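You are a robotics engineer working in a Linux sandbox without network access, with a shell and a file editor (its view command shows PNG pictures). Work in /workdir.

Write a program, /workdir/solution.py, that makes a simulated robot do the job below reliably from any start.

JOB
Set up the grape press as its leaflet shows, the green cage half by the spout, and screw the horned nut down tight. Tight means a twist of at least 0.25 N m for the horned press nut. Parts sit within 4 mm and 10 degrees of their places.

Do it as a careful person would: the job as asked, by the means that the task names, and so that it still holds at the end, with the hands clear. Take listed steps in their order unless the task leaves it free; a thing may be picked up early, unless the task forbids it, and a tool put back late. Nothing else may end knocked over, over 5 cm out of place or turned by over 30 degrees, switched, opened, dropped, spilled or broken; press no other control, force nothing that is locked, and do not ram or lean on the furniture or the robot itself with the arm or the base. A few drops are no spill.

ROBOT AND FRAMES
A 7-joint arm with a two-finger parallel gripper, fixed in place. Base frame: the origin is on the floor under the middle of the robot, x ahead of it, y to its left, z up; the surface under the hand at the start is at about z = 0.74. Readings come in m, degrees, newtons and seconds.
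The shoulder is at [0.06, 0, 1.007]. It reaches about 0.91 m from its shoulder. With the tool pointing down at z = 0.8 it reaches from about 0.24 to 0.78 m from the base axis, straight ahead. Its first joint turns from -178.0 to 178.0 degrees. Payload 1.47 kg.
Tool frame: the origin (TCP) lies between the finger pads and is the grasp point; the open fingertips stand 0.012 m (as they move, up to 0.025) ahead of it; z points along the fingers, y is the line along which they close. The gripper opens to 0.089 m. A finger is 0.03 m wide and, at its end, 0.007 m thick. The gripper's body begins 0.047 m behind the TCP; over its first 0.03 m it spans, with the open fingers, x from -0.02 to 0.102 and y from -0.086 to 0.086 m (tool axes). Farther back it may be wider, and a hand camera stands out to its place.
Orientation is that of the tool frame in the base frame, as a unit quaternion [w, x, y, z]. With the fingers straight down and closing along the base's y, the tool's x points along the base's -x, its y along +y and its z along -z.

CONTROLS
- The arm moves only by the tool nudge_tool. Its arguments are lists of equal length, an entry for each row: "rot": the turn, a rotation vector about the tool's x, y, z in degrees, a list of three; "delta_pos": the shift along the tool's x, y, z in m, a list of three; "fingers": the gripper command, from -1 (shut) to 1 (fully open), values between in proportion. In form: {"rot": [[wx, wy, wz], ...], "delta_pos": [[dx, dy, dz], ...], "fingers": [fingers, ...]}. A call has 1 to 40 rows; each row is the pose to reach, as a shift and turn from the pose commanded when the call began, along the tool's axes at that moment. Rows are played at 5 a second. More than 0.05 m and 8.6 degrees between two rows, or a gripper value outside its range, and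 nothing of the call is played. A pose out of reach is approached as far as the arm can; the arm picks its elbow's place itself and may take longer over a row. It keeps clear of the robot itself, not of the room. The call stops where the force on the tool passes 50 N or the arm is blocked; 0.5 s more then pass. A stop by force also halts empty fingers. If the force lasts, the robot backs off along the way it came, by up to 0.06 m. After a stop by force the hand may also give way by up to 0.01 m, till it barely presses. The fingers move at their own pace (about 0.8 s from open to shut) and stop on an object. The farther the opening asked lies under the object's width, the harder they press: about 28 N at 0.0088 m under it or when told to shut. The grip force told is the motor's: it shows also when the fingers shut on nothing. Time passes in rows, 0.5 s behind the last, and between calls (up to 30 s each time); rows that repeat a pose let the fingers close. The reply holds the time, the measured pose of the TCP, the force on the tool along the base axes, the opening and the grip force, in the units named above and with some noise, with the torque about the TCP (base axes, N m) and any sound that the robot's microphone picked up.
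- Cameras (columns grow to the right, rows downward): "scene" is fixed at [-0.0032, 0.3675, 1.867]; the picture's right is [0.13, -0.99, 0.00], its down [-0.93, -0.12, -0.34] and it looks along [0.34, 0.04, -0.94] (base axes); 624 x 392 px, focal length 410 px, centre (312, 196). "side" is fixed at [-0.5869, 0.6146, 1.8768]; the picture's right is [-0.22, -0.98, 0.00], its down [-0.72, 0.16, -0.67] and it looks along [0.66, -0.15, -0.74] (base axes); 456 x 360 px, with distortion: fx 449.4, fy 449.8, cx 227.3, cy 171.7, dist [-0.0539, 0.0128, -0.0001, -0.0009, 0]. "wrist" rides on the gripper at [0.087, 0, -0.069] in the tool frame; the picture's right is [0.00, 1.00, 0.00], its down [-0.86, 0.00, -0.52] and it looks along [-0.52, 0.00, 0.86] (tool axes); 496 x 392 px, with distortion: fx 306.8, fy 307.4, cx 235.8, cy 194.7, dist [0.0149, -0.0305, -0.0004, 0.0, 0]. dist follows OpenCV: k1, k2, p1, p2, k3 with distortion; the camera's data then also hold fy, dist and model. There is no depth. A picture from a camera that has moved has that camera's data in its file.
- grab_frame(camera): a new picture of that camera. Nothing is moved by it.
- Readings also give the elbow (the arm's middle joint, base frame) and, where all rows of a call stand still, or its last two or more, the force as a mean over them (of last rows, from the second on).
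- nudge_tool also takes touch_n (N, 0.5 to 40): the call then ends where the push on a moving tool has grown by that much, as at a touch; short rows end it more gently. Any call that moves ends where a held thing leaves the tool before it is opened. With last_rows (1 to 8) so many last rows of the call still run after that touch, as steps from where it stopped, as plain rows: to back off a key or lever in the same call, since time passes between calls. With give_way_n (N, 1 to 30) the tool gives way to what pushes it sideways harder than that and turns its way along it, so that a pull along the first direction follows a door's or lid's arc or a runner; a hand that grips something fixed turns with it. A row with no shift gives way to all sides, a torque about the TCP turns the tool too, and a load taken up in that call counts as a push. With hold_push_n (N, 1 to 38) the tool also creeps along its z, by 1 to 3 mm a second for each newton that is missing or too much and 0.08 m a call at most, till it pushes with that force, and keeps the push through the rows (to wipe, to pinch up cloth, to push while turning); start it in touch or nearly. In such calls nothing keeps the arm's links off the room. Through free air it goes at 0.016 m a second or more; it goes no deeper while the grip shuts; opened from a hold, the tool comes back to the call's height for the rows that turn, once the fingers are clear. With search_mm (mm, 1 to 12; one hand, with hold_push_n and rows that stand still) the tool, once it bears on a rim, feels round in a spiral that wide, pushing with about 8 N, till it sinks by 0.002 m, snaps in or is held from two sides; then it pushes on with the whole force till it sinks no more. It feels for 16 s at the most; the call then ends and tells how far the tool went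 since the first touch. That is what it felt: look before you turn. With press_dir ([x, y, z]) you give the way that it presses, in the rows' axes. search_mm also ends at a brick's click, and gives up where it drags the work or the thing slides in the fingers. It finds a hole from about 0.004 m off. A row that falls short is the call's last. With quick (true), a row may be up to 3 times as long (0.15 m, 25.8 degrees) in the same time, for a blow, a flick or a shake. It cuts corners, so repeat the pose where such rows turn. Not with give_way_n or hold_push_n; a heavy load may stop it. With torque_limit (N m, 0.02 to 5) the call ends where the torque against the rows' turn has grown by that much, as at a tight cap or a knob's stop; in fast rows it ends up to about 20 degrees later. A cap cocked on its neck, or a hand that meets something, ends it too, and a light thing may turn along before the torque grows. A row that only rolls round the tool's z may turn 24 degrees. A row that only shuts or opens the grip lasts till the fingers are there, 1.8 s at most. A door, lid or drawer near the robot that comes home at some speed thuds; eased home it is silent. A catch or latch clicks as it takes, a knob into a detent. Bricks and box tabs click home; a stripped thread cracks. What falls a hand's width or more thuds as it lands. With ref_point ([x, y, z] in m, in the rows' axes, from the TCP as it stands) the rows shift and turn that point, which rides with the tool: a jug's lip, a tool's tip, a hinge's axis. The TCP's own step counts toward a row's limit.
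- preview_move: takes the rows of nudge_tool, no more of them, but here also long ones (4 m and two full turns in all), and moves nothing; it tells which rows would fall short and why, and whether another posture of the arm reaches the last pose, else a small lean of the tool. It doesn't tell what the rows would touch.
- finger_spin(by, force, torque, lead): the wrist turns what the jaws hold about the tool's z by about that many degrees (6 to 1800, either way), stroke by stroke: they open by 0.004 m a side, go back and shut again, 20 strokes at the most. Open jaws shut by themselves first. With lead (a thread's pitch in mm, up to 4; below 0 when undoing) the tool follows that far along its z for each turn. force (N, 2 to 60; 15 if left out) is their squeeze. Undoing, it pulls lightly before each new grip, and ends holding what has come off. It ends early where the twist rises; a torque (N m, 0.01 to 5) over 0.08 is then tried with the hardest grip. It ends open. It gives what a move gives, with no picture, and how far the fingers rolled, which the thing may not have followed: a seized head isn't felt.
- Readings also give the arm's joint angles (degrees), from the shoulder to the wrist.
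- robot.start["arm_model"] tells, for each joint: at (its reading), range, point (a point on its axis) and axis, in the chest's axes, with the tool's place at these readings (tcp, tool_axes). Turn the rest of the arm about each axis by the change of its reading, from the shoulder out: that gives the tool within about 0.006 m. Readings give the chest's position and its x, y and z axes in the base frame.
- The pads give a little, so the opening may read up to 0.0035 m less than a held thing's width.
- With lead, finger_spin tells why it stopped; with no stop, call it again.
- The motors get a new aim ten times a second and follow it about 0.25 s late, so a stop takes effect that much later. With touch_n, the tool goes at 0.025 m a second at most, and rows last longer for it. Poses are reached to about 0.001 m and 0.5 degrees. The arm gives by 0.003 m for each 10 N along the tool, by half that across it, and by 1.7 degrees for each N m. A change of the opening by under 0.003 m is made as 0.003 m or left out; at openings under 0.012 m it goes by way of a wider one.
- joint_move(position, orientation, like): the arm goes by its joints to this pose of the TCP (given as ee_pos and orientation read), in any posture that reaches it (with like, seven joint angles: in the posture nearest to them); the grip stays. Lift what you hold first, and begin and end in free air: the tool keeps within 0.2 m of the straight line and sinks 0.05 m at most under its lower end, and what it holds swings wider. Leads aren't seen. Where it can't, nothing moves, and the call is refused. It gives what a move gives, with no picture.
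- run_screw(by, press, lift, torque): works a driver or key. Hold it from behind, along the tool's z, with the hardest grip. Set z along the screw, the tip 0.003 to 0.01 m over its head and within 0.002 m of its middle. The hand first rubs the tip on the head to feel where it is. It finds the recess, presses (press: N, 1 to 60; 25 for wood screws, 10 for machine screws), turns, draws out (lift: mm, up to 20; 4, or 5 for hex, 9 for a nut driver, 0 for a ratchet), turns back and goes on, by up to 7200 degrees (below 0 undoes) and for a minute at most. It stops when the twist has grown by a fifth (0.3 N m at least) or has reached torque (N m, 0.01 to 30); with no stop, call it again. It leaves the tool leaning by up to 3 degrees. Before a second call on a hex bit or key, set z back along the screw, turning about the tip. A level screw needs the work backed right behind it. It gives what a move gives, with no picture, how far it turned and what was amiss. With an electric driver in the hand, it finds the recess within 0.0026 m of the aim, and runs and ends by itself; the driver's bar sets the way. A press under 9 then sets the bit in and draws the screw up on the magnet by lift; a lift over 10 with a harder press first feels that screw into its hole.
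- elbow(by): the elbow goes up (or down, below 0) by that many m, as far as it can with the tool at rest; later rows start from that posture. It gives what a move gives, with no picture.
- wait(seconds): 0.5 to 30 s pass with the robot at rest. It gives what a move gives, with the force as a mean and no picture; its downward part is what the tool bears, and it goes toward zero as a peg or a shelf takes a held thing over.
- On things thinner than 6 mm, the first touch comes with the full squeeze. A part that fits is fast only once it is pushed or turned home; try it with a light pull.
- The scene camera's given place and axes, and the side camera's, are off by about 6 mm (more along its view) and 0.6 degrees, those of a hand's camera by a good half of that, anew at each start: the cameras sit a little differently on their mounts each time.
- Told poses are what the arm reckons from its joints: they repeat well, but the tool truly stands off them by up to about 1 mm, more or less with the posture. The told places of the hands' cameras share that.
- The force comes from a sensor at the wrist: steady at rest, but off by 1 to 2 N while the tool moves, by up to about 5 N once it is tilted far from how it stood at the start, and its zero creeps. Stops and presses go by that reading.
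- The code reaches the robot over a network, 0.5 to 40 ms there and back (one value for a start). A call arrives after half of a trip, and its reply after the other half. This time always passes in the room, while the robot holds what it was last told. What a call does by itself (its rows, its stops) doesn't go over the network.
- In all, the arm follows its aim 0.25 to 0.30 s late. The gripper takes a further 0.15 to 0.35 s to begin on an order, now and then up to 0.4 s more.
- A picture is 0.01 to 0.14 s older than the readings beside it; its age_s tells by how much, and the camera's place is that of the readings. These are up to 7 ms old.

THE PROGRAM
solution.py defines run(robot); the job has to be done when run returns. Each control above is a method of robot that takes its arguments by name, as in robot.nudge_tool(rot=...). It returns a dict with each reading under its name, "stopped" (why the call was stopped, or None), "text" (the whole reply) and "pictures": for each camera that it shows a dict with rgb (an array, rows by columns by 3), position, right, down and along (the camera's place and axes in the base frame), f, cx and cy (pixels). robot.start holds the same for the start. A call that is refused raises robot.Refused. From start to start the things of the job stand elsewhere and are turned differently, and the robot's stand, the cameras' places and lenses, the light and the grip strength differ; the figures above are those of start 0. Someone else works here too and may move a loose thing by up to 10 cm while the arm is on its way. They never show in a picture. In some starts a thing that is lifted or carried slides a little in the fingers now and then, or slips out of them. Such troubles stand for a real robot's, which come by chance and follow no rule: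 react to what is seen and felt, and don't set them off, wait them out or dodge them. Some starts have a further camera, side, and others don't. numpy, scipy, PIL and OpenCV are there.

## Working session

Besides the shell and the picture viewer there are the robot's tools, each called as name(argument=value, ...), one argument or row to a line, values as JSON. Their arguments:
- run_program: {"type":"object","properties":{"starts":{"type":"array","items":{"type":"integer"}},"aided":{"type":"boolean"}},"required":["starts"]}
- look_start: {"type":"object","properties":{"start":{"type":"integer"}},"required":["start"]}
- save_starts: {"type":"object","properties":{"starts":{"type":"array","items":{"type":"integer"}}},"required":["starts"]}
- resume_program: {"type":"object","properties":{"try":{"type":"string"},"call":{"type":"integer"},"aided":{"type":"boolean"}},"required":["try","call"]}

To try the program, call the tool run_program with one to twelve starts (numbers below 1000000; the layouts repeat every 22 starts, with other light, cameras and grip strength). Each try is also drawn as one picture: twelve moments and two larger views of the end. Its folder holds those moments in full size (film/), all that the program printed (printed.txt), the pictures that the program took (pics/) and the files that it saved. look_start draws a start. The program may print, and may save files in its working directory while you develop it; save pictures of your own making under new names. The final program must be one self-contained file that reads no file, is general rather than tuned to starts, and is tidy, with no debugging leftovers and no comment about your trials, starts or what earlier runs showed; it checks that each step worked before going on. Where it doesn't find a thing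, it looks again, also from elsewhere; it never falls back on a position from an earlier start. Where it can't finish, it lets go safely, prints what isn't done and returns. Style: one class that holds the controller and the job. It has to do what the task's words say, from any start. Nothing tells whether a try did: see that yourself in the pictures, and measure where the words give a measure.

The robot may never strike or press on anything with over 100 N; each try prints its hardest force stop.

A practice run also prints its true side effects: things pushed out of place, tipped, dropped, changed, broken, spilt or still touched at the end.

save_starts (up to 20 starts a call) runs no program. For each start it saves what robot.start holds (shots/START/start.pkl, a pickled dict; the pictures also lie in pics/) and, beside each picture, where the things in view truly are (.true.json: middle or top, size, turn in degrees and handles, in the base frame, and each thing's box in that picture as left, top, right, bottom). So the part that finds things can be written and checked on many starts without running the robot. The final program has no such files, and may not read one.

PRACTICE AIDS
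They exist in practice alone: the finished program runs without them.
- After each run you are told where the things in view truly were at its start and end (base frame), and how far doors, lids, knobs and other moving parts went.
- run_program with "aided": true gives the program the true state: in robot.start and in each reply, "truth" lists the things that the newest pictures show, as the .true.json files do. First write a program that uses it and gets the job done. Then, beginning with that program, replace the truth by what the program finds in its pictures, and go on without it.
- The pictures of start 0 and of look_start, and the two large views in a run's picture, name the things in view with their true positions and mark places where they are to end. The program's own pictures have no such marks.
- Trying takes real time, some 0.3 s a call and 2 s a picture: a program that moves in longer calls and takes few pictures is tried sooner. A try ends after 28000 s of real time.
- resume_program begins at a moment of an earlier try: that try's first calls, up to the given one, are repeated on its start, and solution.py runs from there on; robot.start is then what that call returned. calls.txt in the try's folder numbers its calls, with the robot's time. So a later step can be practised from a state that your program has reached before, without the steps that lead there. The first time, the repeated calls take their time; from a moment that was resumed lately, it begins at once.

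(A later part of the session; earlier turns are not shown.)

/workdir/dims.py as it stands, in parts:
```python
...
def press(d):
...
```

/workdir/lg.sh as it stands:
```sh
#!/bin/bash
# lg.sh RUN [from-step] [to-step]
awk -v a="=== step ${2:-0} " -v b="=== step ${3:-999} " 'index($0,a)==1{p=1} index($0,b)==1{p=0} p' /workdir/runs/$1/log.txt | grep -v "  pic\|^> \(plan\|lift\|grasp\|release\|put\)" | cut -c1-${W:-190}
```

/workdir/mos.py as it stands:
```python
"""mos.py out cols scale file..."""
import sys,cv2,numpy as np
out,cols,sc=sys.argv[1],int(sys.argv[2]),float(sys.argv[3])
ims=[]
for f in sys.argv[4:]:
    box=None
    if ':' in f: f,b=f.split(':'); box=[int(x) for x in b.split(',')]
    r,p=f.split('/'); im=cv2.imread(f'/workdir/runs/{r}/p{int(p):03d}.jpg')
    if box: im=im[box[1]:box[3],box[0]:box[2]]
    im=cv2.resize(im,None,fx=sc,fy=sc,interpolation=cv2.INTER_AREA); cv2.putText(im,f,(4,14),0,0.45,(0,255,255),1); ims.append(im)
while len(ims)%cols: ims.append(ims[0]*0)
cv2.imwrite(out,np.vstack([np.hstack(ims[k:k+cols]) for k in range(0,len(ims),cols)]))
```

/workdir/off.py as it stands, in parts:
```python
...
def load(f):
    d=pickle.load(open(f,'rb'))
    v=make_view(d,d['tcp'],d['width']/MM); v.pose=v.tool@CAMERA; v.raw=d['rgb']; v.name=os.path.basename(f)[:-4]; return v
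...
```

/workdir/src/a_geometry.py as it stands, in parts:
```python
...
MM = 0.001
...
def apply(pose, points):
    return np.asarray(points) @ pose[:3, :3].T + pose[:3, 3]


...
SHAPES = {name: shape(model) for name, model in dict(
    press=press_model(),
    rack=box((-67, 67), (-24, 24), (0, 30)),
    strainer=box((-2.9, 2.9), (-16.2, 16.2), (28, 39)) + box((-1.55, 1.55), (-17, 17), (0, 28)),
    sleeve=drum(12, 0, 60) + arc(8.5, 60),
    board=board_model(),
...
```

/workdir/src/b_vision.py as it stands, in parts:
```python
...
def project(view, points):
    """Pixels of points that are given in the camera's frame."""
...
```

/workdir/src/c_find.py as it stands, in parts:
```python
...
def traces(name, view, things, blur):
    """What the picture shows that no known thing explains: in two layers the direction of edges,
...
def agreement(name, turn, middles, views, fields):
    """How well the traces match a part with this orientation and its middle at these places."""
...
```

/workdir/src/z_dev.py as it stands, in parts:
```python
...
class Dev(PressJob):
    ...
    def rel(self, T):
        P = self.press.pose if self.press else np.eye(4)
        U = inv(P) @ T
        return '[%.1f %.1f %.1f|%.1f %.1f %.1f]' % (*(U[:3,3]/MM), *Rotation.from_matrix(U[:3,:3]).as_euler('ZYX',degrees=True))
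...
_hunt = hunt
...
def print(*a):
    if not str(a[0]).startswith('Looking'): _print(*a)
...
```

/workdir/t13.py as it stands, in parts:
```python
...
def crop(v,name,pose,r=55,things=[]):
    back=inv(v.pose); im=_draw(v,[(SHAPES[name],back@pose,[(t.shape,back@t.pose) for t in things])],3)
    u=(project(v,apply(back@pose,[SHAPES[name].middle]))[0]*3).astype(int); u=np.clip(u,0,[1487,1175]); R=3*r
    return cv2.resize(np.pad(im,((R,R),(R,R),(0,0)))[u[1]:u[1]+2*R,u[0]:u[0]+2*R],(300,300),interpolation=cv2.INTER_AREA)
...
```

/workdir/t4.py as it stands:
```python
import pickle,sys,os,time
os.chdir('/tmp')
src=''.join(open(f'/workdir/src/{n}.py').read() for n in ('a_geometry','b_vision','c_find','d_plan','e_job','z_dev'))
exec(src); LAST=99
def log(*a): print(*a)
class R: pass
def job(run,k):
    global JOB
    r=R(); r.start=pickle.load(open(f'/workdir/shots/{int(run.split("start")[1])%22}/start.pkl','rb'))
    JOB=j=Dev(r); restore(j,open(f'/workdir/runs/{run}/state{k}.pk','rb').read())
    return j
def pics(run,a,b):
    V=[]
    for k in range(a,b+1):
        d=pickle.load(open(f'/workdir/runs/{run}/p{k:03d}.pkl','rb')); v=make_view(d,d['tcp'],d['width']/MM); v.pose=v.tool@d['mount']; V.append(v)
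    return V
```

View /workdir/v/leaf.png

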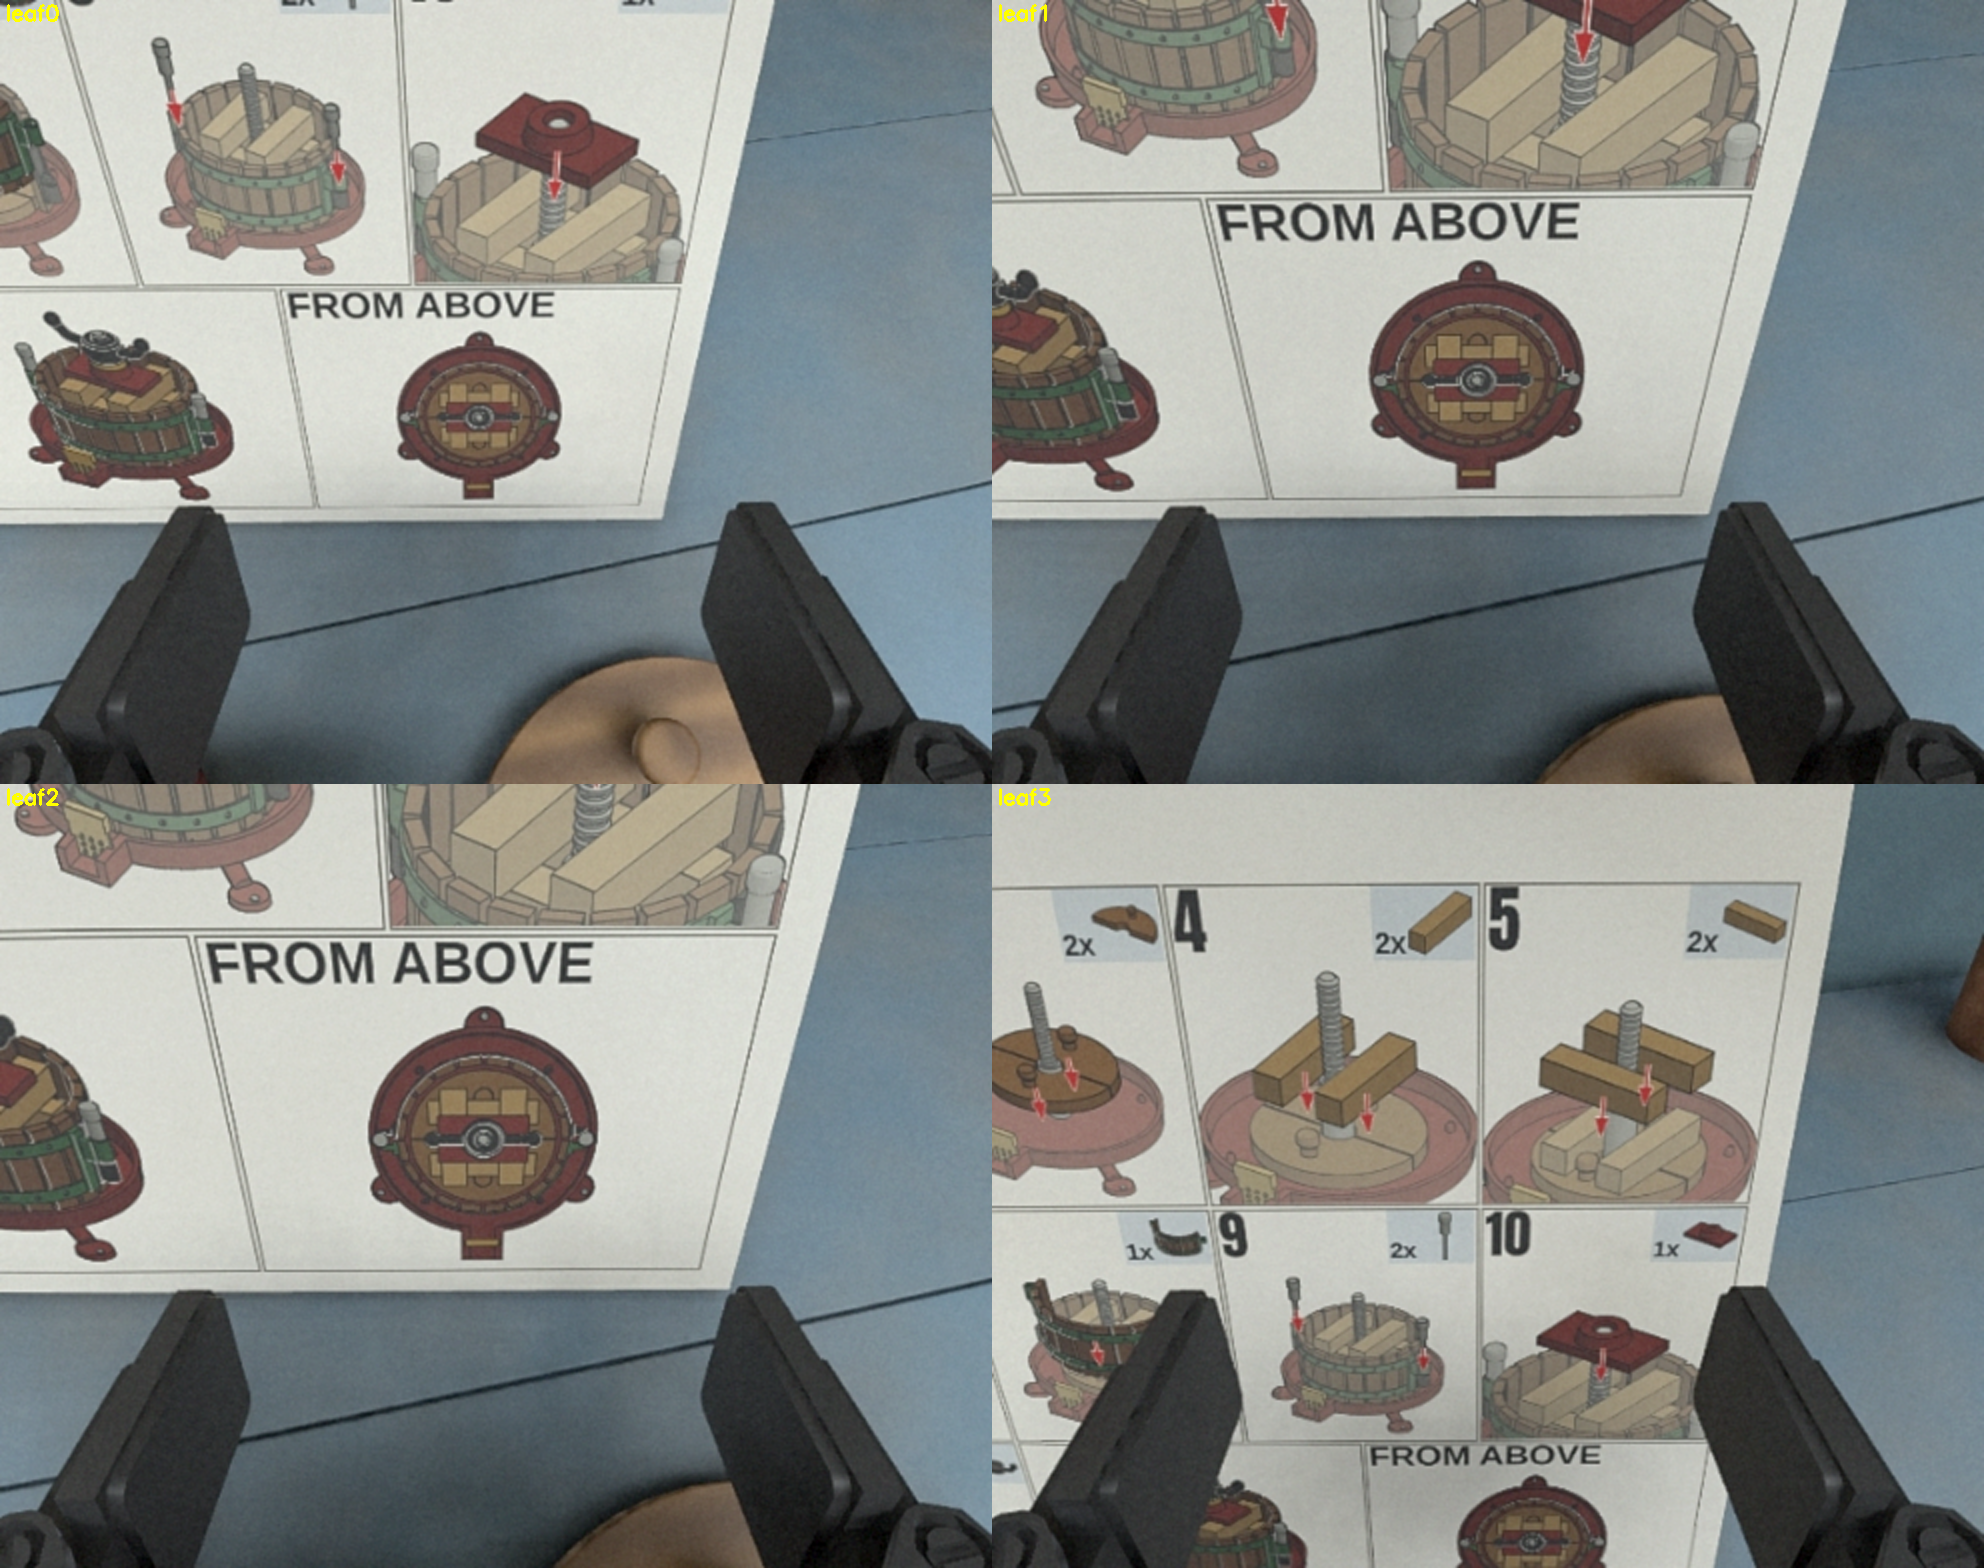

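```bash
cd /workdir && ./lg.sh 035_start29 1 2 | head -70; echo ------; ./lg.sh 035_start34 12 14 | head -60; echo -----; ./lg.sh 035_start24 10 11 | head -20
```

```text
=== step 1 after call 73
> fit_in sleeve on the spindle
  plan sleeve [220.7 94.7 0.0|-179.8 0.0 0.0] lean 28 app None pads [ 0.  0. 50.] [ 0. 28.] tcp 62.3 open 38 cost 3.3 seat [0.0 -0.0 36.2|180.0 0.0 0.0]
  (plan took 5.1s cpu)
  refit sleeve 0.78 n97 [-0.21 -0.93 -0.08  0.    0.    0.  ] -> [220.9 95.6 -0.1|-179.8 0.0 0.0]
  83 nudge4 t181.3 [209.9 95.5 62.2|-180.0 27.9 179.8] F[-0.2, 0.9, -0.1] w23.5 
  grasp sleeve 0.72 n68 [-1.    0.19  0.08  0.07 -0.07  0.  ]
  way 27 222,95,21 196,84,21 162,70,21 128,55,42 102,44,89 68,29,114 34,14,170 0,0,203
  fits [ 0.68 ] press 0.88 n440 [ 0.39 -0.02 -0.12  0.    0.    0.  ] inhand [-1.  -0.   0.5 -0.   0.2 -0.2] -> held [0.2 -0.6 202.5|179.7 -0.4 0.1]
  94 nudge40 t205.8 [-11.4 -0.2 143.3|179.5 27.9 179.8] F[-0.9, -0.2, -0.7] w23.5 touch_n=6 STOP stopped in row 33: the force on the tool changed by as much 
  fits [ 0.72 ] press 0.86 n447 [ 0.29 -0.54 -0.08  0.    0.    0.  ] inhand [-1.  -0.   0.5  0.  -0.1 -0.2] -> held [0.5 -0.3 81.1|179.7 -0.1 0.1]
  98 nudge2 t208.9 [-11.5 -0.2 145.8|179.5 28.2 179.8] F[-5.5, -0.3, 1.2] w23.5 touch_n=8 
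  99 nudge15 t212.4 [-11.6 -0.4 137.1|179.7 28.4 179.9] F[-6.6, -0.5, 1.5] w23.5 touch_n=5 
  100 nudge11 t215.2 [-11.7 -0.1 104.1|179.7 28.4 179.9] F[-5.8, -0.4, 0.6] w23.5 touch_n=6 
  101 nudge2 t216.1 [-11.6 -0.2 104.1|179.7 28.2 179.9] F[-3.9, -0.8, 0.0] w23.5 touch_n=8 
  102 nudge14 t217.8 [-11.7 -0.2 103.1|179.7 28.1 179.9] F[-0.7, 0.0, -0.6] w23.5 touch_n=3 STOP stopped in row 6: the force on the tool changed by as much a
  fits [ 0.67 ] press 0.79 n326 [ 0.19 -0.52  0.1   0.    0.    0.  ] inhand [-1.  -0.   0.5  0.1  0.  -0.2] -> held [0.5 -0.3 40.5|179.7 -0.0 0.1]
  fits [ 0.67 ] press 0.85 n451 [ 0.52 -0.18 -0.24  0.    0.    0.  ] inhand [-1.1 -0.   0.5  0.   0.2 -0.2] -> held [0.1 -0.6 193.2|179.7 -0.1 0.0]
  115 nudge14 t247.2 [-11.5 0.6 102.9|179.5 28.1 179.8] F[-0.5, 0.7, -0.7] w23.5 touch_n=3 STOP stopped in row 3: the force on the tool changed by as much a
  fits [ 0.67 ] press 0.80 n332 [-0.   -0.43 -0.01  0.    0.    0.  ] inhand [-1.1 -0.   0.6  0.   0.2 -0.2] -> held [0.5 0.5 40.6|179.7 -0.2 0.1]
! put: the sleeve did not go down to its seat
! fit_in: the sleeve did not go down to its seat
=== step r after call 119
> recover
> let_go
  way 29 0,0,203 31,14,203 63,28,121 95,41,99 126,55,43 158,69,21 190,82,21 221,95,21
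  fits [ 0.86 ] press 0.00 n0 [0. 0. 0. 0. 0. 0.] inhand [-1.1 -0.   0.6  0.1  0.2 -0.2] -> held [221.9 95.1 20.5|179.7 -0.2 -0.0]
  128 nudge12 t275.2 [209.5 95.5 62.3|179.5 28.0 179.8] F[-0.3, 0.6, 0.0] w23.5 touch_n=3 STOP stopped in row 10: the force on the tool changed by as much 
  fits [ 0.69 ] press 0.00 n0 [0. 0. 0. 0. 0. 0.] inhand [-1.1 -0.   0.6  0.1  0.3 -0.2] -> held [221.4 95.4 0.0|179.7 -0.4 -0.0]
  to do 16
# now sleeve[220.2 95.5 0.0|179.8 0.0 0.0] todo 16
=== step 1 after call 146
> fit_in sleeve on the spindle
  plan sleeve [220.2 95.5 0.0|179.8 0.0 0.0] lean 28 app None pads [ 0.  0. 50.] [15. 28.] tcp 62.3 open 38 cost 3.3 seat [0.0 -0.0 36.2|165.0 0.0 0.0]
  (plan took 4.7s cpu)
  refit sleeve 0.67 n97 [-0.26 -0.06 -0.02  0.    0.    0.  ] -> [220.5 95.6 -0.0|179.8 0.0 0.0]
  155 nudge4 t322.8 [209.1 92.7 61.8|-165.2 27.9 180.0] F[-0.1, 0.4, 0.1] w23.5 
  grasp sleeve 0.70 n67 [-0.84 -0.07  0.09  0.01 -0.08  0.  ]
  way 27 221,96,21 155,84,21 97,70,72 64,55,115 50,45,126 38,30,150 24,15,203 0,0,203
  fits [ 0.69 ] press 0.84 n449 [ 0.47 -0.22 -0.12  0.    0.    0.  ] inhand [-1.7 -0.1  0.2 -0.1  0.3 -0.1] -> held [-0.8 -0.3 202.7|164.9 -0.8 0.3]
  165 nudge15 t341.1 [-12.8 0.0 239.2|179.9 28.6 179.9] F[-0.4, 0.8, -0.8] w23.5 touch_n=5 STOP stopped in row 15: the force on the tool changed by as much 
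  fits [ 0.73 ] press 0.87 n454 [ 0.25 -0.28 -0.04  0.    0.    0.  ] inhand [-1.7 -0.1  0.3 -0.1  0.2 -0.1] -> held [0.2 -0.0 177.6|164.9 0.3 -0.1]
  171 nudge40 t350.7 [-12.5 0.1 201.2|179.8 28.5 179.9] F[-4.3, -0.5, 0.0] w23.5 touch_n=6 STOP stopped in row 12: the force on the tool changed by as much 
  fits [ 0.78 ] press 0.88 n453 [ 0.27 -0.34 -0.21  0.    0.    0.  ] inhand [-1.7 -0.1  0.4 -0.1 -2.1 -0.1] -> held [2.5 0.0 139.5|164.8 2.6 -0.7]
  174 nudge2 t352.9 [-12.6 0.1 201.3|179.8 28.6 -180.0] F[-6.0, 0.2, -3.5] w23.5 
  175 nudge3 t354.1 [-12.5 -0.3 203.3|179.6 28.5 179.7] F[-3.5, -2.2, -1.8] w23.5 touch_n=8 
  176 nudge15 t356.9 [-12.4 -0.3 198.5|179.6 28.4 179.6] F[-2.0, -1.4, -2.0] w23.5 touch_n=5 STOP stopped in row 12: the force on the tool changed by as much 
  fits [ 0.79 ] press 0.85 n446 [ 0.33 -0.19 -0.19  0.    0.    0.  ] inhand [-1.6 -0.   0.3 -0.1 -2.5 -0.1] -> held [2.6 -0.3 137.0|164.7 2.5 -0.8]
  179 nudge2 t359.1 [-12.4 -0.2 200.5|179.7 28.2 179.9] F[-2.7, -2.5, -2.3] w23.5 
  184 nudge14 t374.3 [-11.8 -0.1 97.9|179.8 28.4 -180.0] F[-3.7, -0.2, 1.5] w23.5 touch_n=3 STOP stopped in row 13: the force on the tool changed by as much 
  fits [ 0.67 ] press 0.80 n313 [ 0.22 -0.29 -0.16  0.    0.    0.  ] inhand [-1.6 -0.   0.2 -0.1 -1.6 -0.1] -> held [2.2 -0.3 36.3|164.8 1.8 -0.3]
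  refit sleeve 0.77 n86 [ 0.11  0.1  -0.1   0.    0.    0.  ] -> [0.6 -0.3 36.1|164.9 0.0 0.0]
------
=== step 12 after call 493
> fit_in first pin
  plan pin [175.3 251.9 0.0|135.0 0.0 0.0] lean 0 app None pads [ 0.  0. 71.] [90.  0.] tcp 79.1 open 30 cost 3.4 seat [0.0 96.0 54.6|0.0 0.0 0.0]
  (plan took 11.4s cpu)
  refit pin 0.84 n44 [ 0.03 -0.33  0.   -0.23  0.25  0.  ] -> [175.5 252.1 0.0|135.0 0.3 -0.2]
  503 nudge4 t986.9 [170.9 248.6 78.9|-135.0 0.2 180.0] F[-0.7, -0.3, 0.7] w15.6 
  grasp pin 0.58 n44 [-0.3  -0.15 -0.   -0.02 -0.01  0.  ]
  way 41 176,252,51 154,233,51 127,209,21 101,186,21 79,166,21 52,143,20 26,119,68 0,96,122
  fits [ 0.57 ] press 0.68 n426 [-0.03 -0.34 -0.25  0.    0.    0.  ] inhand [-0.6 -0.3 -0.6  0.5  0.  -0.1] -> held [-0.3 96.3 122.8|0.1 0.5 0.3]
  514 nudge15 t1007.9 [0.0 102.3 180.0|90.1 -0.1 179.5] F[-0.9, 0.1, 1.3] w15.6 touch_n=5 STOP stopped in row 12: the force on the tool changed by as much 
  fits [ 0.52 ] press 0.67 n424 [-0.05 -0.07 -0.13  0.    0.    0.  ] inhand [-0.6 -0.2 -0.7  0.6  0.4 -0.1] -> held [-0.3 97.4 101.6|0.1 0.1 0.6]
  519 nudge15 t1013.4 [-0.4 103.5 180.0|90.1 -0.1 179.4] F[-0.8, 0.1, 1.3] w15.6 touch_n=5 STOP stopped in row 9: the force on the tool changed by as much a
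  fits [ 0.6 ] press 0.67 n425 [ 0.07 -0.02 -0.15  0.    0.    0.  ] inhand [-0.5 -0.2 -0.7  0.6  0.5 -0.1] -> held [-0.7 98.8 101.6|0.1 0.1 0.7]
  524 nudge15 t1019.1 [-0.2 101.4 179.9|90.1 -0.1 179.4] F[-0.8, -0.1, 1.4] w15.6 touch_n=5 STOP stopped in row 9: the force on the tool changed by as much a
  fits [ 0.55 ] press 0.67 n424 [-0.05 -0.07 -0.14  0.    0.    0.  ] inhand [-0.5 -0.1 -0.6  0.7  0.7 -0.1] -> held [0.8 97.1 101.6|0.1 0.2 1.0]
  529 nudge15 t1024.8 [2.7 101.3 180.0|90.1 -0.1 179.5] F[-0.7, -0.1, 1.2] w15.6 touch_n=5 STOP stopped in row 9: the force on the tool changed by as much a
  fits [ 0.61 ] press 0.68 n406 [-0.05 -0.17 -0.19  0.    0.    0.  ] inhand [-0.4  0.  -0.7  0.8  0.8 -0.1] -> held [3.3 97.3 101.5|0.1 0.2 1.1]
  534 nudge15 t1030.5 [2.5 103.6 180.1|90.1 -0.1 179.5] F[-0.6, 0.0, 1.0] w15.6 touch_n=5 STOP stopped in row 9: the force on the tool changed by as much a
  fits [ 0.64 ] press 0.65 n409 [ 0.12 -0.16 -0.16  0.    0.    0.  ] inhand [-0.3  0.1 -0.7  0.7  0.7 -0.1] -> held [3.6 99.4 101.6|0.1 0.2 1.0]
  539 nudge15 t1036.4 [-1.0 102.9 179.9|90.1 -0.1 179.4] F[-1.1, -0.1, 1.4] w15.6 touch_n=5 STOP stopped in row 9: the force on the tool changed by as much a
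  fits [ 0.6 ] press 0.66 n424 [ 0.13 -0.03 -0.22  0.    0.    0.  ] inhand [-0.3  0.1 -0.7  0.8  0.5 -0.1] -> held [-0.2 98.8 101.4|0.1 0.3 0.7]
  547 nudge14 t1050.2 [2.8 102.2 133.2|90.1 -0.1 179.5] F[-0.7, 0.1, 1.3] w15.6 touch_n=3 STOP stopped in row 12: the force on the tool changed by as much 
  fits [ 0.63 ] press 0.65 n381 [-0.38  0.02 -0.03  0.    0.    0.  ] inhand [-0.2  0.2 -0.8  0.8  0.5 -0.1] -> held [2.6 97.8 54.9|0.1 0.3 0.7]
  refit pin 0.56 n40 [0.39 0.26 0.   0.35 0.31 0.  ] -> [2.6 97.0 54.6|0.1 0.0 -0.5]
=== step 13 after call 555
> fit_in second pin
  plan pin [174.5 294.1 0.0|135.0 0.0 0.0] lean 0 app None pads [ 0.  0. 71.] [-120.    0.] tcp 79.1 open 30 cost 2.7 seat [0.0 -96.0 54.6|30.0 0.0 0.0]
  (plan took 12.8s cpu)
  refit pin 0.52 n43 [-0.06  0.1  -0.    0.27 -0.37  0.  ] -> [174.5 294.0 -0.0|135.0 -0.4 0.3]
  565 nudge4 t1090.7 [179.7 295.6 78.9|14.8 0.1 179.9] F[-0.6, 0.0, 0.8] w15.6 
  grasp pin 0.46 n43 [ 0.61  0.94  0.03 -0.06  0.03  0.  ]
  way 51 173,293,51 200,233,51 207,166,21 196,96,21 169,31,21 127,-26,72 73,-69,85 0,-95,122
  fits [ 0.61 ] press 0.73 n418 [-0.49  0.13 -0.14  0.    0.    0.  ] inhand [-1.  -0.1 -0.5  0.4 -0.1  0. ] -> held [0.5 -96.2 122.7|29.8 -0.4 -0.3]
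  577 nudge15 t1120.9 [0.1 -103.1 179.9|-90.1 -0.2 179.6] F[-0.4, 0.0, 1.5] w15.6 touch_n=5 STOP stopped in row 11: the force on the tool changed by as much 
  fits [ 0.65 ] press 0.73 n416 [-0.5   0.08 -0.09  0.    0.    0.  ] inhand [-1.  -0.  -0.5  0.5  0.1  0. ] -> held [0.3 -97.4 101.3|29.8 -0.0 -0.3]
  585 nudge14 t1134.2 [0.5 -102.5 132.9|-90.1 -0.2 179.6] F[-0.2, -0.1, 0.9] w15.6 touch_n=3 STOP stopped in row 12: the force on the tool changed by as much 
  fits [ 0.68 ] press 0.69 n375 [-0.59  0.02 -0.02  0.    0.    0.  ] inhand [-0.9  0.  -0.5  0.5 -0.4  0. ] -> held [0.6 -96.3 54.3|29.8 -0.2 0.1]
  refit pin 0.61 n39 [-0.18  0.11  0.01 -0.23 -0.17  0.  ] -> [0.5 -96.8 54.6|29.9 -0.2 0.2]
-----
=== step 10 after call 354
> fit_in black cage half
  plan black [-210.2 -253.6 0.0|-28.1 0.0 0.0] lean 30 app None pads [76.5  0.  72. ] [90. 30.] tcp 83.2 open 25 cost 3.9 seat [0.0 0.0 36.2|180.0 0.0 0.0]
  refit black 0.54 n291 [ 0.2   0.15 -0.15  0.    0.    0.01] -> [-210.5 -253.6 -0.1|-28.1 0.0 0.0]
  364 nudge4 t704.2 [-140.0 -284.3 83.1|61.9 30.2 -180.0] F[-1.8, -0.4, 0.5] w13.7 
! grasp: the black does not lie in the fingers as it should
! fit_in: the black does not lie in the fingers as it should
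=== step r after call 366
> recover
> let_go
  refit green 0.46 n150 [ 0.47 -1.04  0.07  0.    0.   -0.12] -> [-19.9 -284.0 0.1|-11.5 0.0 0.0]
  refit black 0.56 n534 [-0.58 -1.85 -0.    0.    0.   -0.93] -> [-208.7 -252.7 -0.2|-29.0 0.0 0.0]
  refit plate 0.00 n0 [0. 0. 0. 0. 0. 0.] -> [143.2 -226.7 0.0|-99.5 0.0 0.0]
  refit nut 0.00 n0 [0. 0. 0. 0. 0. 0.] -> [186.1 -363.2 0.0|-59.6 0.0 0.0]
  refit pin 0.00 n0 [0. 0. 0. 0. 0. 0.] -> [174.4 293.4 0.0|134.9 0.0 0.0]
  refit pin 0.00 n0 [0. 0. 0. 0. 0. 0.] -> [175.4 251.4 0.0|134.9 0.0 0.0]
  refit ring 0.00 n0 [0. 0. 0. 0. 0. 0.] -> [141.8 -75.4 0.0|134.9 0.0 0.0]
  refit strainer 0.00 n0 [0. 0. 0. 0. 0. 0.] -> [119.5 -0.7 36.2|-1.5 1.5 0.1]
  refit sleeve 0.00 n0 [0. 0. 0. 0. 0. 0.] -> [-0.7 -0.6 36.1|-14.8 0.0 0.0]
  refit board 0.00 n0 [0. 0. 0. 0. 0. 0.] -> [-0.9 -1.5 36.0|179.1 0.0 0.0]
```

```bash
cd /workdir && ./lg.sh 035_start34 10 12 | cut -c1-170; for r in runs/035_start*; do echo $r $(grep -A30 "=== step end" $r/log.txt | grep "black\|green\|pin" | cut -c1-45 | sed 's/  */ /g; s/\].*/]/'); done; python3 mos.py v/a.png 2 0.75 035_start24/69 035_start24/70
```

```text
=== step 10 after call 428
> fit_in black cage half
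  plan black [-111.2 -221.1 0.0|-0.2 0.0 0.0] lean 0 app None pads [76.5  0.  72. ] [90.  0.] tcp 85.0 open 25 cost 2.4 seat [0.0 -0.0 36.2|180.0 0.0 0.0]
  refit black 0.62 n525 [-0.1  -0.17 -0.09  0.    0.    0.06] -> [-111.0 -221.1 -0.1|-0.1 0.0 0.0]
  438 nudge4 t866.6 [-34.0 -221.2 85.0|89.8 0.1 180.0] F[0.2, -0.1, 1.0] w12.7 
  grasp black 0.48 n365 [-0.54 -0.62 -0.01  0.19  0.03 -0.1 ]
  way 50 -109,-221,21 -131,-186,67 -121,-173,90 -92,-164,72 -59,-144,96 -34,-110,143 -17,-73,143 -8,0,143
  fits [ 0.58 ] press 0.71 n417 [-0.55  0.37 -0.01  0.    0.    0.  ] inhand [ 0.1  0.8  0.  -0.3 -0.3  0. ] -> held [-8.7 -0.5 143.4|179.8 -0.5 -0.4]
  fits [ 0.53 ] press 0.59 n202 [-0.51  0.24 -0.13  0.    0.    0.  ] inhand [-0.   0.8  0.4 -0.3 -0.1 -0. ] -> held [-8.1 -0.7 63.8|179.8 -0.1 0.4]
  453 nudge11 t896.4 [-75.2 -0.6 121.0|-90.1 -0.0 -179.7] F[-0.7, -0.1, -1.0] w12.7 touch_n=3 STOP stopped in row 11: the force on the tool changed by as much 
  fits [ 0.48 ] press 0.61 n169 [-0.55 -0.17 -0.13  0.    0.    0.  ] inhand [ 0.   0.8  0.5 -0.4 -0.  -0. ] -> held [0.1 -0.6 35.6|179.8 -0.2 -0.1]
  refit black 0.58 n497 [ 0.48  0.92 -0.28  0.    0.   -0.07] -> [-0.6 -1.0 35.9|179.8 0.0 0.0]
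=== step 11 after call 461
> fit_in green cage half
  plan green [16.1 -271.6 0.0|-3.4 0.0 0.0] lean 0 app None pads [76.5  0.  72. ] [-90.   0.] tcp 85.0 open 25 cost 2.4 seat [0.0 -0.0 36.2|0.0 0.0 0.0]
  refit green 0.58 n541 [-0.1  -0.3   0.01  0.    0.   -0.12] -> [16.4 -271.4 0.0|-3.5 0.0 0.0]
  471 nudge4 t925.0 [92.8 -276.2 85.0|-93.7 0.1 -179.8] F[-0.6, -0.6, 1.7] w12.7 
  grasp green 0.45 n352 [-0.27 -0.94 -0.02 -0.15 -0.29 -0.28]
  way 25 17,-270,21 21,-275,21 31,-250,21 47,-188,71 57,-131,97 60,-59,97 49,-18,96 11,0,96
  fits [ 0.48 ] press 0.72 n304 [-0.34 -0.04 -0.    0.    0.    0.  ] inhand [ 0.5 -1.   0.1  0.  -0.3  0.3] -> held [12.3 0.9 96.5|-0.4 -0.1 0.4]
  fits [ 0.44 ] press 0.73 n253 [-0.3  -0.14 -0.21  0.    0.    0.  ] inhand [ 0.4 -1.   0.2  0.1 -0.3  0.3] -> held [11.9 -0.2 64.5|0.1 0.1 -0.1]
  485 nudge13 t947.2 [75.7 -0.1 121.9|-89.5 -0.3 179.8] F[-0.8, -0.3, -1.0] w12.7 touch_n=3 STOP stopped in row 11: the force on the tool changed by as much 
  fits [ 0.5 ] press 0.74 n225 [-0.23 -0.08 -0.18  0.    0.    0.  ] inhand [ 0.3 -0.9  0.3  0.1 -0.2  0.2] -> held [-0.2 -1.2 36.8|0.2 0.1 -0.2]
  refit green 0.63 n516 [-0.15  0.05  0.03  0.    0.    0.06] -> [0.0 -1.2 36.2|0.4 0.0 0.0]
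runs/035_start21 sleeve [-1.1 -0.4 36.1|-15.0 0.0 0.0] black [1.3 -1.3 36.1|179.9 0.0 0.0] green [0.4 -1.3 36.2|0.1 0.0 0.0] pin [-0.4 96.5 54.6|-38.4 0.1 0.0] pin [0.7 -95.7 54.6|-62.4 0.3 -0.0]
runs/035_start24 sleeve [-0.7 -0.6 36.1|-14.8 0.0 0.0] black [-0.2 -0.3 36.5|180.0 0.0 0.0] green [0.6 -1.2 36.3|0.1 0.0 0.0] pin [0.8 96.1 54.6|42.6 0.3 -0.0] pin [0.2 -96.0 54.6|5.5 0.5 0.0]
runs/035_start29 sleeve [0.6 -0.3 36.1|-15.1 0.0 0.0] black [-0.7 -1.2 36.0|179.5 0.0 0.0] green [-0.6 -0.1 36.2|-0.1 0.0 0.0] pin [0.5 95.6 54.6|165.0 0.1 0.0] pin [0.3 -96.4 54.6|-113.3 0.3 0.0]
runs/035_start33 sleeve [-1.1 0.0 36.1|-45.0 0.0 0.0] black [0.6 -1.4 36.2|179.7 0.0 0.0] green [0.7 -1.2 36.1|-0.2 0.0 0.0] pin [0.4 96.2 54.6|-109.0 0.4 0.0] pin [0.2 -96.0 54.6|-17.7 0.2 0.0]
runs/035_start34 sleeve [-0.7 0.2 36.0|-165.0 0.0 0.0] black [-0.6 -1.0 35.9|179.8 0.0 0.0] green [0.0 -1.2 36.2|0.4 0.0 0.0] pin [2.6 97.0 54.6|85.9 0.5 0.0] pin [0.5 -96.8 54.6|-98.5 0.3 0.0]
runs/035_start35 sleeve [-1.6 -0.2 36.1|-30.0 0.0 0.0] black [-0.5 -0.4 35.8|179.9 0.0 0.0] green [0.1 -0.0 36.0|-0.4 0.0 0.0] pin [0.5 95.9 54.6|50.8 0.1 -0.0] pin [0.6 -96.0 54.6|-172.7 0.3 0.0]
runs/035_start36 sleeve [-1.4 -0.2 36.1|-15.2 0.0 0.0] black [0.3 -0.1 36.0|179.8 0.0 0.0] green [-0.4 -1.2 36.2|0.2 0.0 0.0] pin [-0.1 96.1 54.6|41.3 0.4 -0.0] pin [-0.5 -96.2 54.6|-23.7 0.0 0.0]
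runs/035_start37 sleeve [-1.4 -0.1 36.1|-30.2 0.0 0.0] black [-0.3 -0.5 36.0|179.9 0.0 0.0] green [0.1 -1.5 36.2|0.2 0.0 0.0] pin [-0.2 95.9 54.6|54.2 0.5 0.0] pin [0.4 -96.3 54.6|-80.3 0.0 0.0]
```

View /workdir/v/a.png

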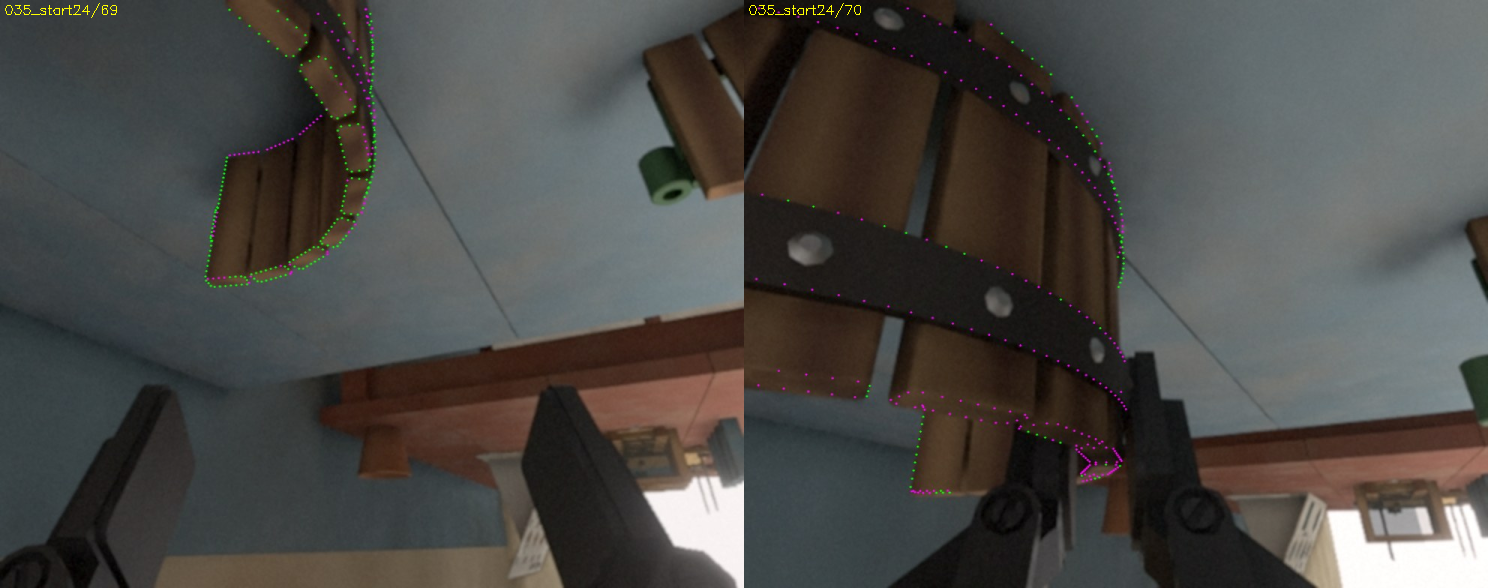

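```bash
cd /workdir && python3 mos.py v/a.png 4 0.5 033_start16/135 033_start16/136 033_start16/137 033_start16/138 033_start18/175 033_start18/176 033_start18/177 033_start18/178; cat t13.py
```

```text
exec(open('/workdir/t4.py').read())
def crop(v,name,pose,r=55,things=[]):
    back=inv(v.pose); im=_draw(v,[(SHAPES[name],back@pose,[(t.shape,back@t.pose) for t in things])],3)
    u=(project(v,apply(back@pose,[SHAPES[name].middle]))[0]*3).astype(int); u=np.clip(u,0,[1487,1175]); R=3*r
    return cv2.resize(np.pad(im,((R,R),(R,R),(0,0)))[u[1]:u[1]+2*R,u[0]:u[0]+2*R],(300,300),interpolation=cv2.INTER_AREA)
if __name__=='__main__':
    j=job('032_start15','c181'); P=j.press.pose
    a=[crop(v,'board',P@frame(-93,63,63,147,55,180),80,[j.press]) for v in pics('032_start15',41,44)]
    j=job('032_start14','c722'); P=j.press.pose
    b=[crop(v,'pin',P@frame(243.5,-12.8,3.1,174.8,86,0)) for v in pics('032_start14',138,141)]
    cv2.imwrite('/workdir/v/a.png',np.vstack([np.hstack(a),np.hstack(b)]))
```

View /workdir/v/a.png

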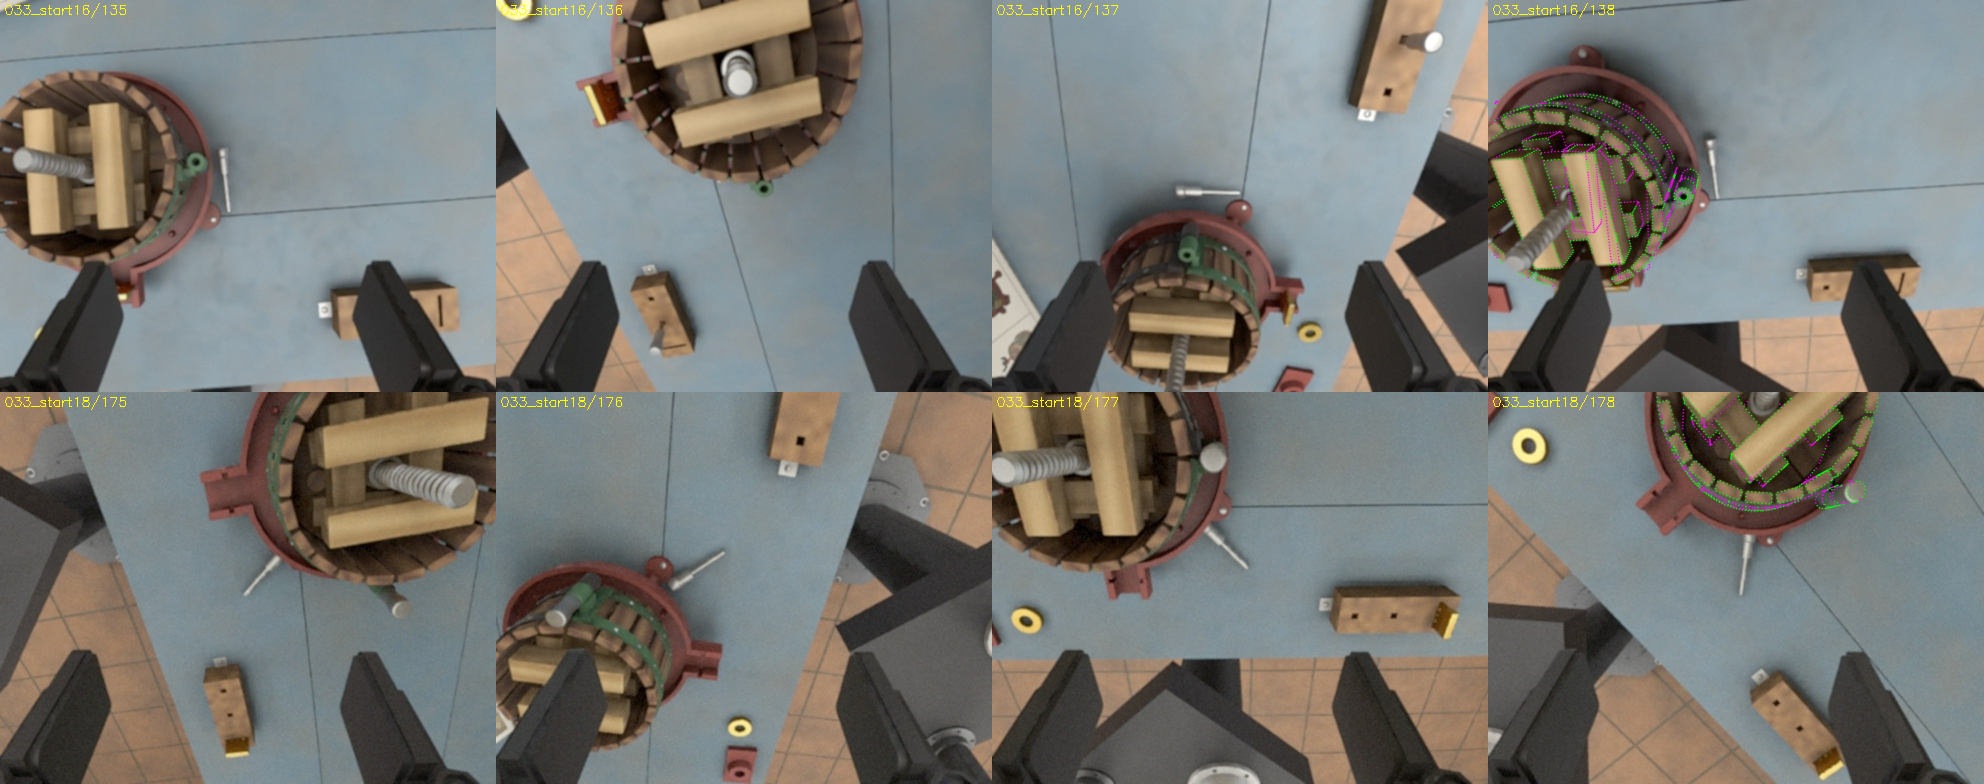

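```bash
cd /workdir && cat > t16.py <<'E'
exec(open('/workdir/t13.py').read().split("if __name__")[0])
rows=[]
for run,k,a,x,y in [('033_start16','c711',135,14,117),('033_start18','c854',175,98,102)]:
    j=job(run,k); V=pics(run,a,a+3)
    things=[Bag(name=n,pose=p,shape=SHAPES.get(n) or next(t.shape for t in j.things if t.name==n)) for n,p in pickle.load(open(f'/workdir/runs/{run}/p{a:03d}.pkl','rb'))['things'] if n!='junk']
    F=_hunt('pin',V,things,apply(j.press.pose,[x*MM,y*MM,0]),[])
    fields=[traces('pin',v,things,0.8) for v in V]
    for f in F[:3]:
        print(run,'%.2f'%f.proof,j.rel(f.pose),f.count,f.support,[round(agreement('pin',f.pose[:3,:3],apply(f.pose,[SHAPES['pin'].middle]),[v],[fl])[0],2) for v,fl in zip(V,fields)])
    r=[crop(v,'pin',F[0].pose,45,things) for v in V]
    for v,fl in list(zip(V,fields))[::2]:
        u=project(v,apply(inv(v.pose)@F[0].pose,[SHAPES['pin'].middle]))[0].astype(int)
        im=np.dstack([norm(fl[...,:2],axis=2),fl[...,2],fl[...,2]])[u[1]-45:u[1]+45,u[0]-45:u[0]+45]
        r.append(cv2.resize((im*255).clip(0,255).astype(np.uint8),(300,300)))
    rows.append(np.hstack(r))
cv2.imwrite('/workdir/v/a.png',np.vstack(rows))
E
python3 t16.py
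```

```text
033_start16 0.15 [-21.3 115.1 6.9|1.8 88.1 -0.0] [74 76 15 67] [0.5  0.46 0.35 0.32] [np.float64(0.04), np.float64(-0.17), np.float64(0.11), np.float64(-0.07)]
033_start16 0.14 [-21.3 115.0 6.2|1.8 87.4 -0.0] [73 74 15 67] [0.49 0.44 0.37 0.32] [np.float64(0.04), np.float64(-0.16), np.float64(0.11), np.float64(-0.07)]
033_start16 0.14 [-21.3 115.0 7.0|1.9 88.0 -0.0] [74 76 16 67] [0.47 0.47 0.38 0.29] [np.float64(0.04), np.float64(-0.17), np.float64(0.11), np.float64(-0.07)]
033_start18 0.45 [106.5 107.7 6.5|-138.6 81.3 0.0] [35 24 50 27] [0.82 0.77 0.48 0.7 ] [np.float64(0.0), np.float64(-0.0), np.float64(0.08), np.float64(0.1)]
033_start18 0.45 [106.4 107.6 6.3|-138.6 80.9 -0.0] [35 24 49 27] [0.82 0.77 0.48 0.69] [np.float64(-0.0), np.float64(-0.0), np.float64(0.08), np.float64(0.1)]
033_start18 0.44 [106.4 107.6 6.3|-138.4 80.6 -0.0] [35 24 49 27] [0.79 0.77 0.48 0.7 ] [np.float64(-0.0), np.float64(-0.0), np.float64(0.08), np.float64(0.1)]
```

View /workdir/v/a.png

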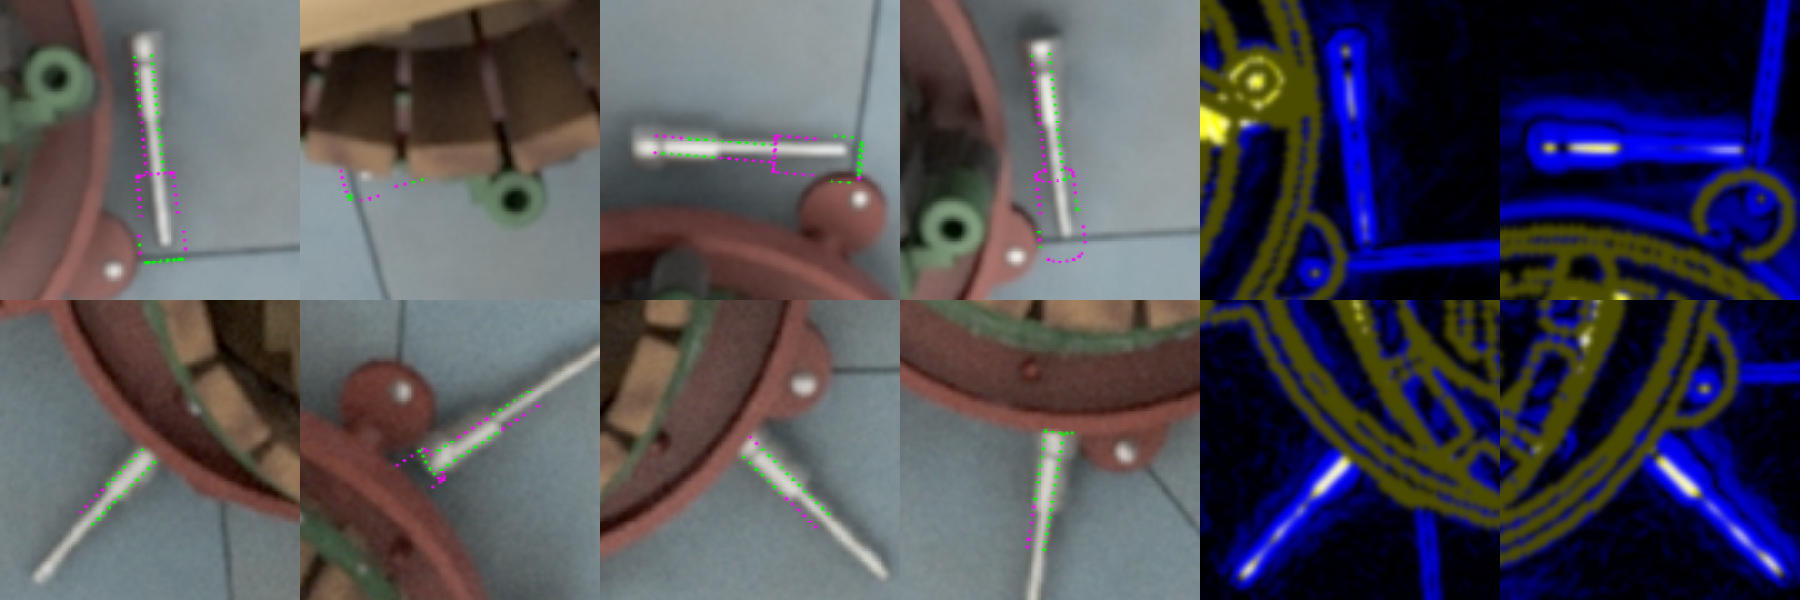

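```bash
cd /workdir && ls runs | wc -l; for f in runs/*/log.txt; do n=$(grep -c "^> fit_in" $f); s=$(grep "^! \(carry\|put\|lift\|grasp\).*slipped" $f | grep -v "^! put" | sed 's/.*the \(.*\) slipped.*/\1/' | tr '\n' ' '); s2=$(grep "^! fit_in.*slipped" $f | sed 's/.*the \(.*\) slipped.*/\1/' | tr '\n' ' '); [ -n "$s2" ] && echo "$f n=$n : $s2"; done; grep -h "left the tool" runs/*/log.txt | cut -c1-150 | head -40
```

```text
74
runs/027_start0/log.txt n=19 : block 
runs/027_start2/log.txt n=5 : sleeve 
runs/027_start7/log.txt n=19 : block 
runs/029_start11/log.txt n=6 : board 
runs/029_start5/log.txt n=23 : block block 
runs/033_start17/log.txt n=32 : sleeve sleeve block ring 
runs/033_start18/log.txt n=34 : strainer 
runs/035_start21/log.txt n=19 : block 
  467 joint0 t901.1 [22.1 16.7 332.1|-144.7 -0.1 -178.4] F[-8.9, 8.9, -4.5] w0.0 STOP the held thing left the tool; the commanded pose is now the 
! put: the arm did not get to its place (the held thing left the tool; the commanded pose is now the measured one)
! fit_in: the arm did not get to its place (the held thing left the tool; the commanded pose is now the measured one)
  846 nudge4 t1831.0 [163.8 -6.5 39.2|-1.4 -10.8 179.9] F[-0.1, 1.1, 1.0] w0.0 STOP stopped in row 3: the held thing left the tool; the commande
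  935 nudge4 t2077.2 [165.1 -4.0 39.1|-1.4 -10.9 179.8] F[-0.2, 0.6, 0.8] w0.0 STOP stopped in row 3: the held thing left the tool; the commande
```

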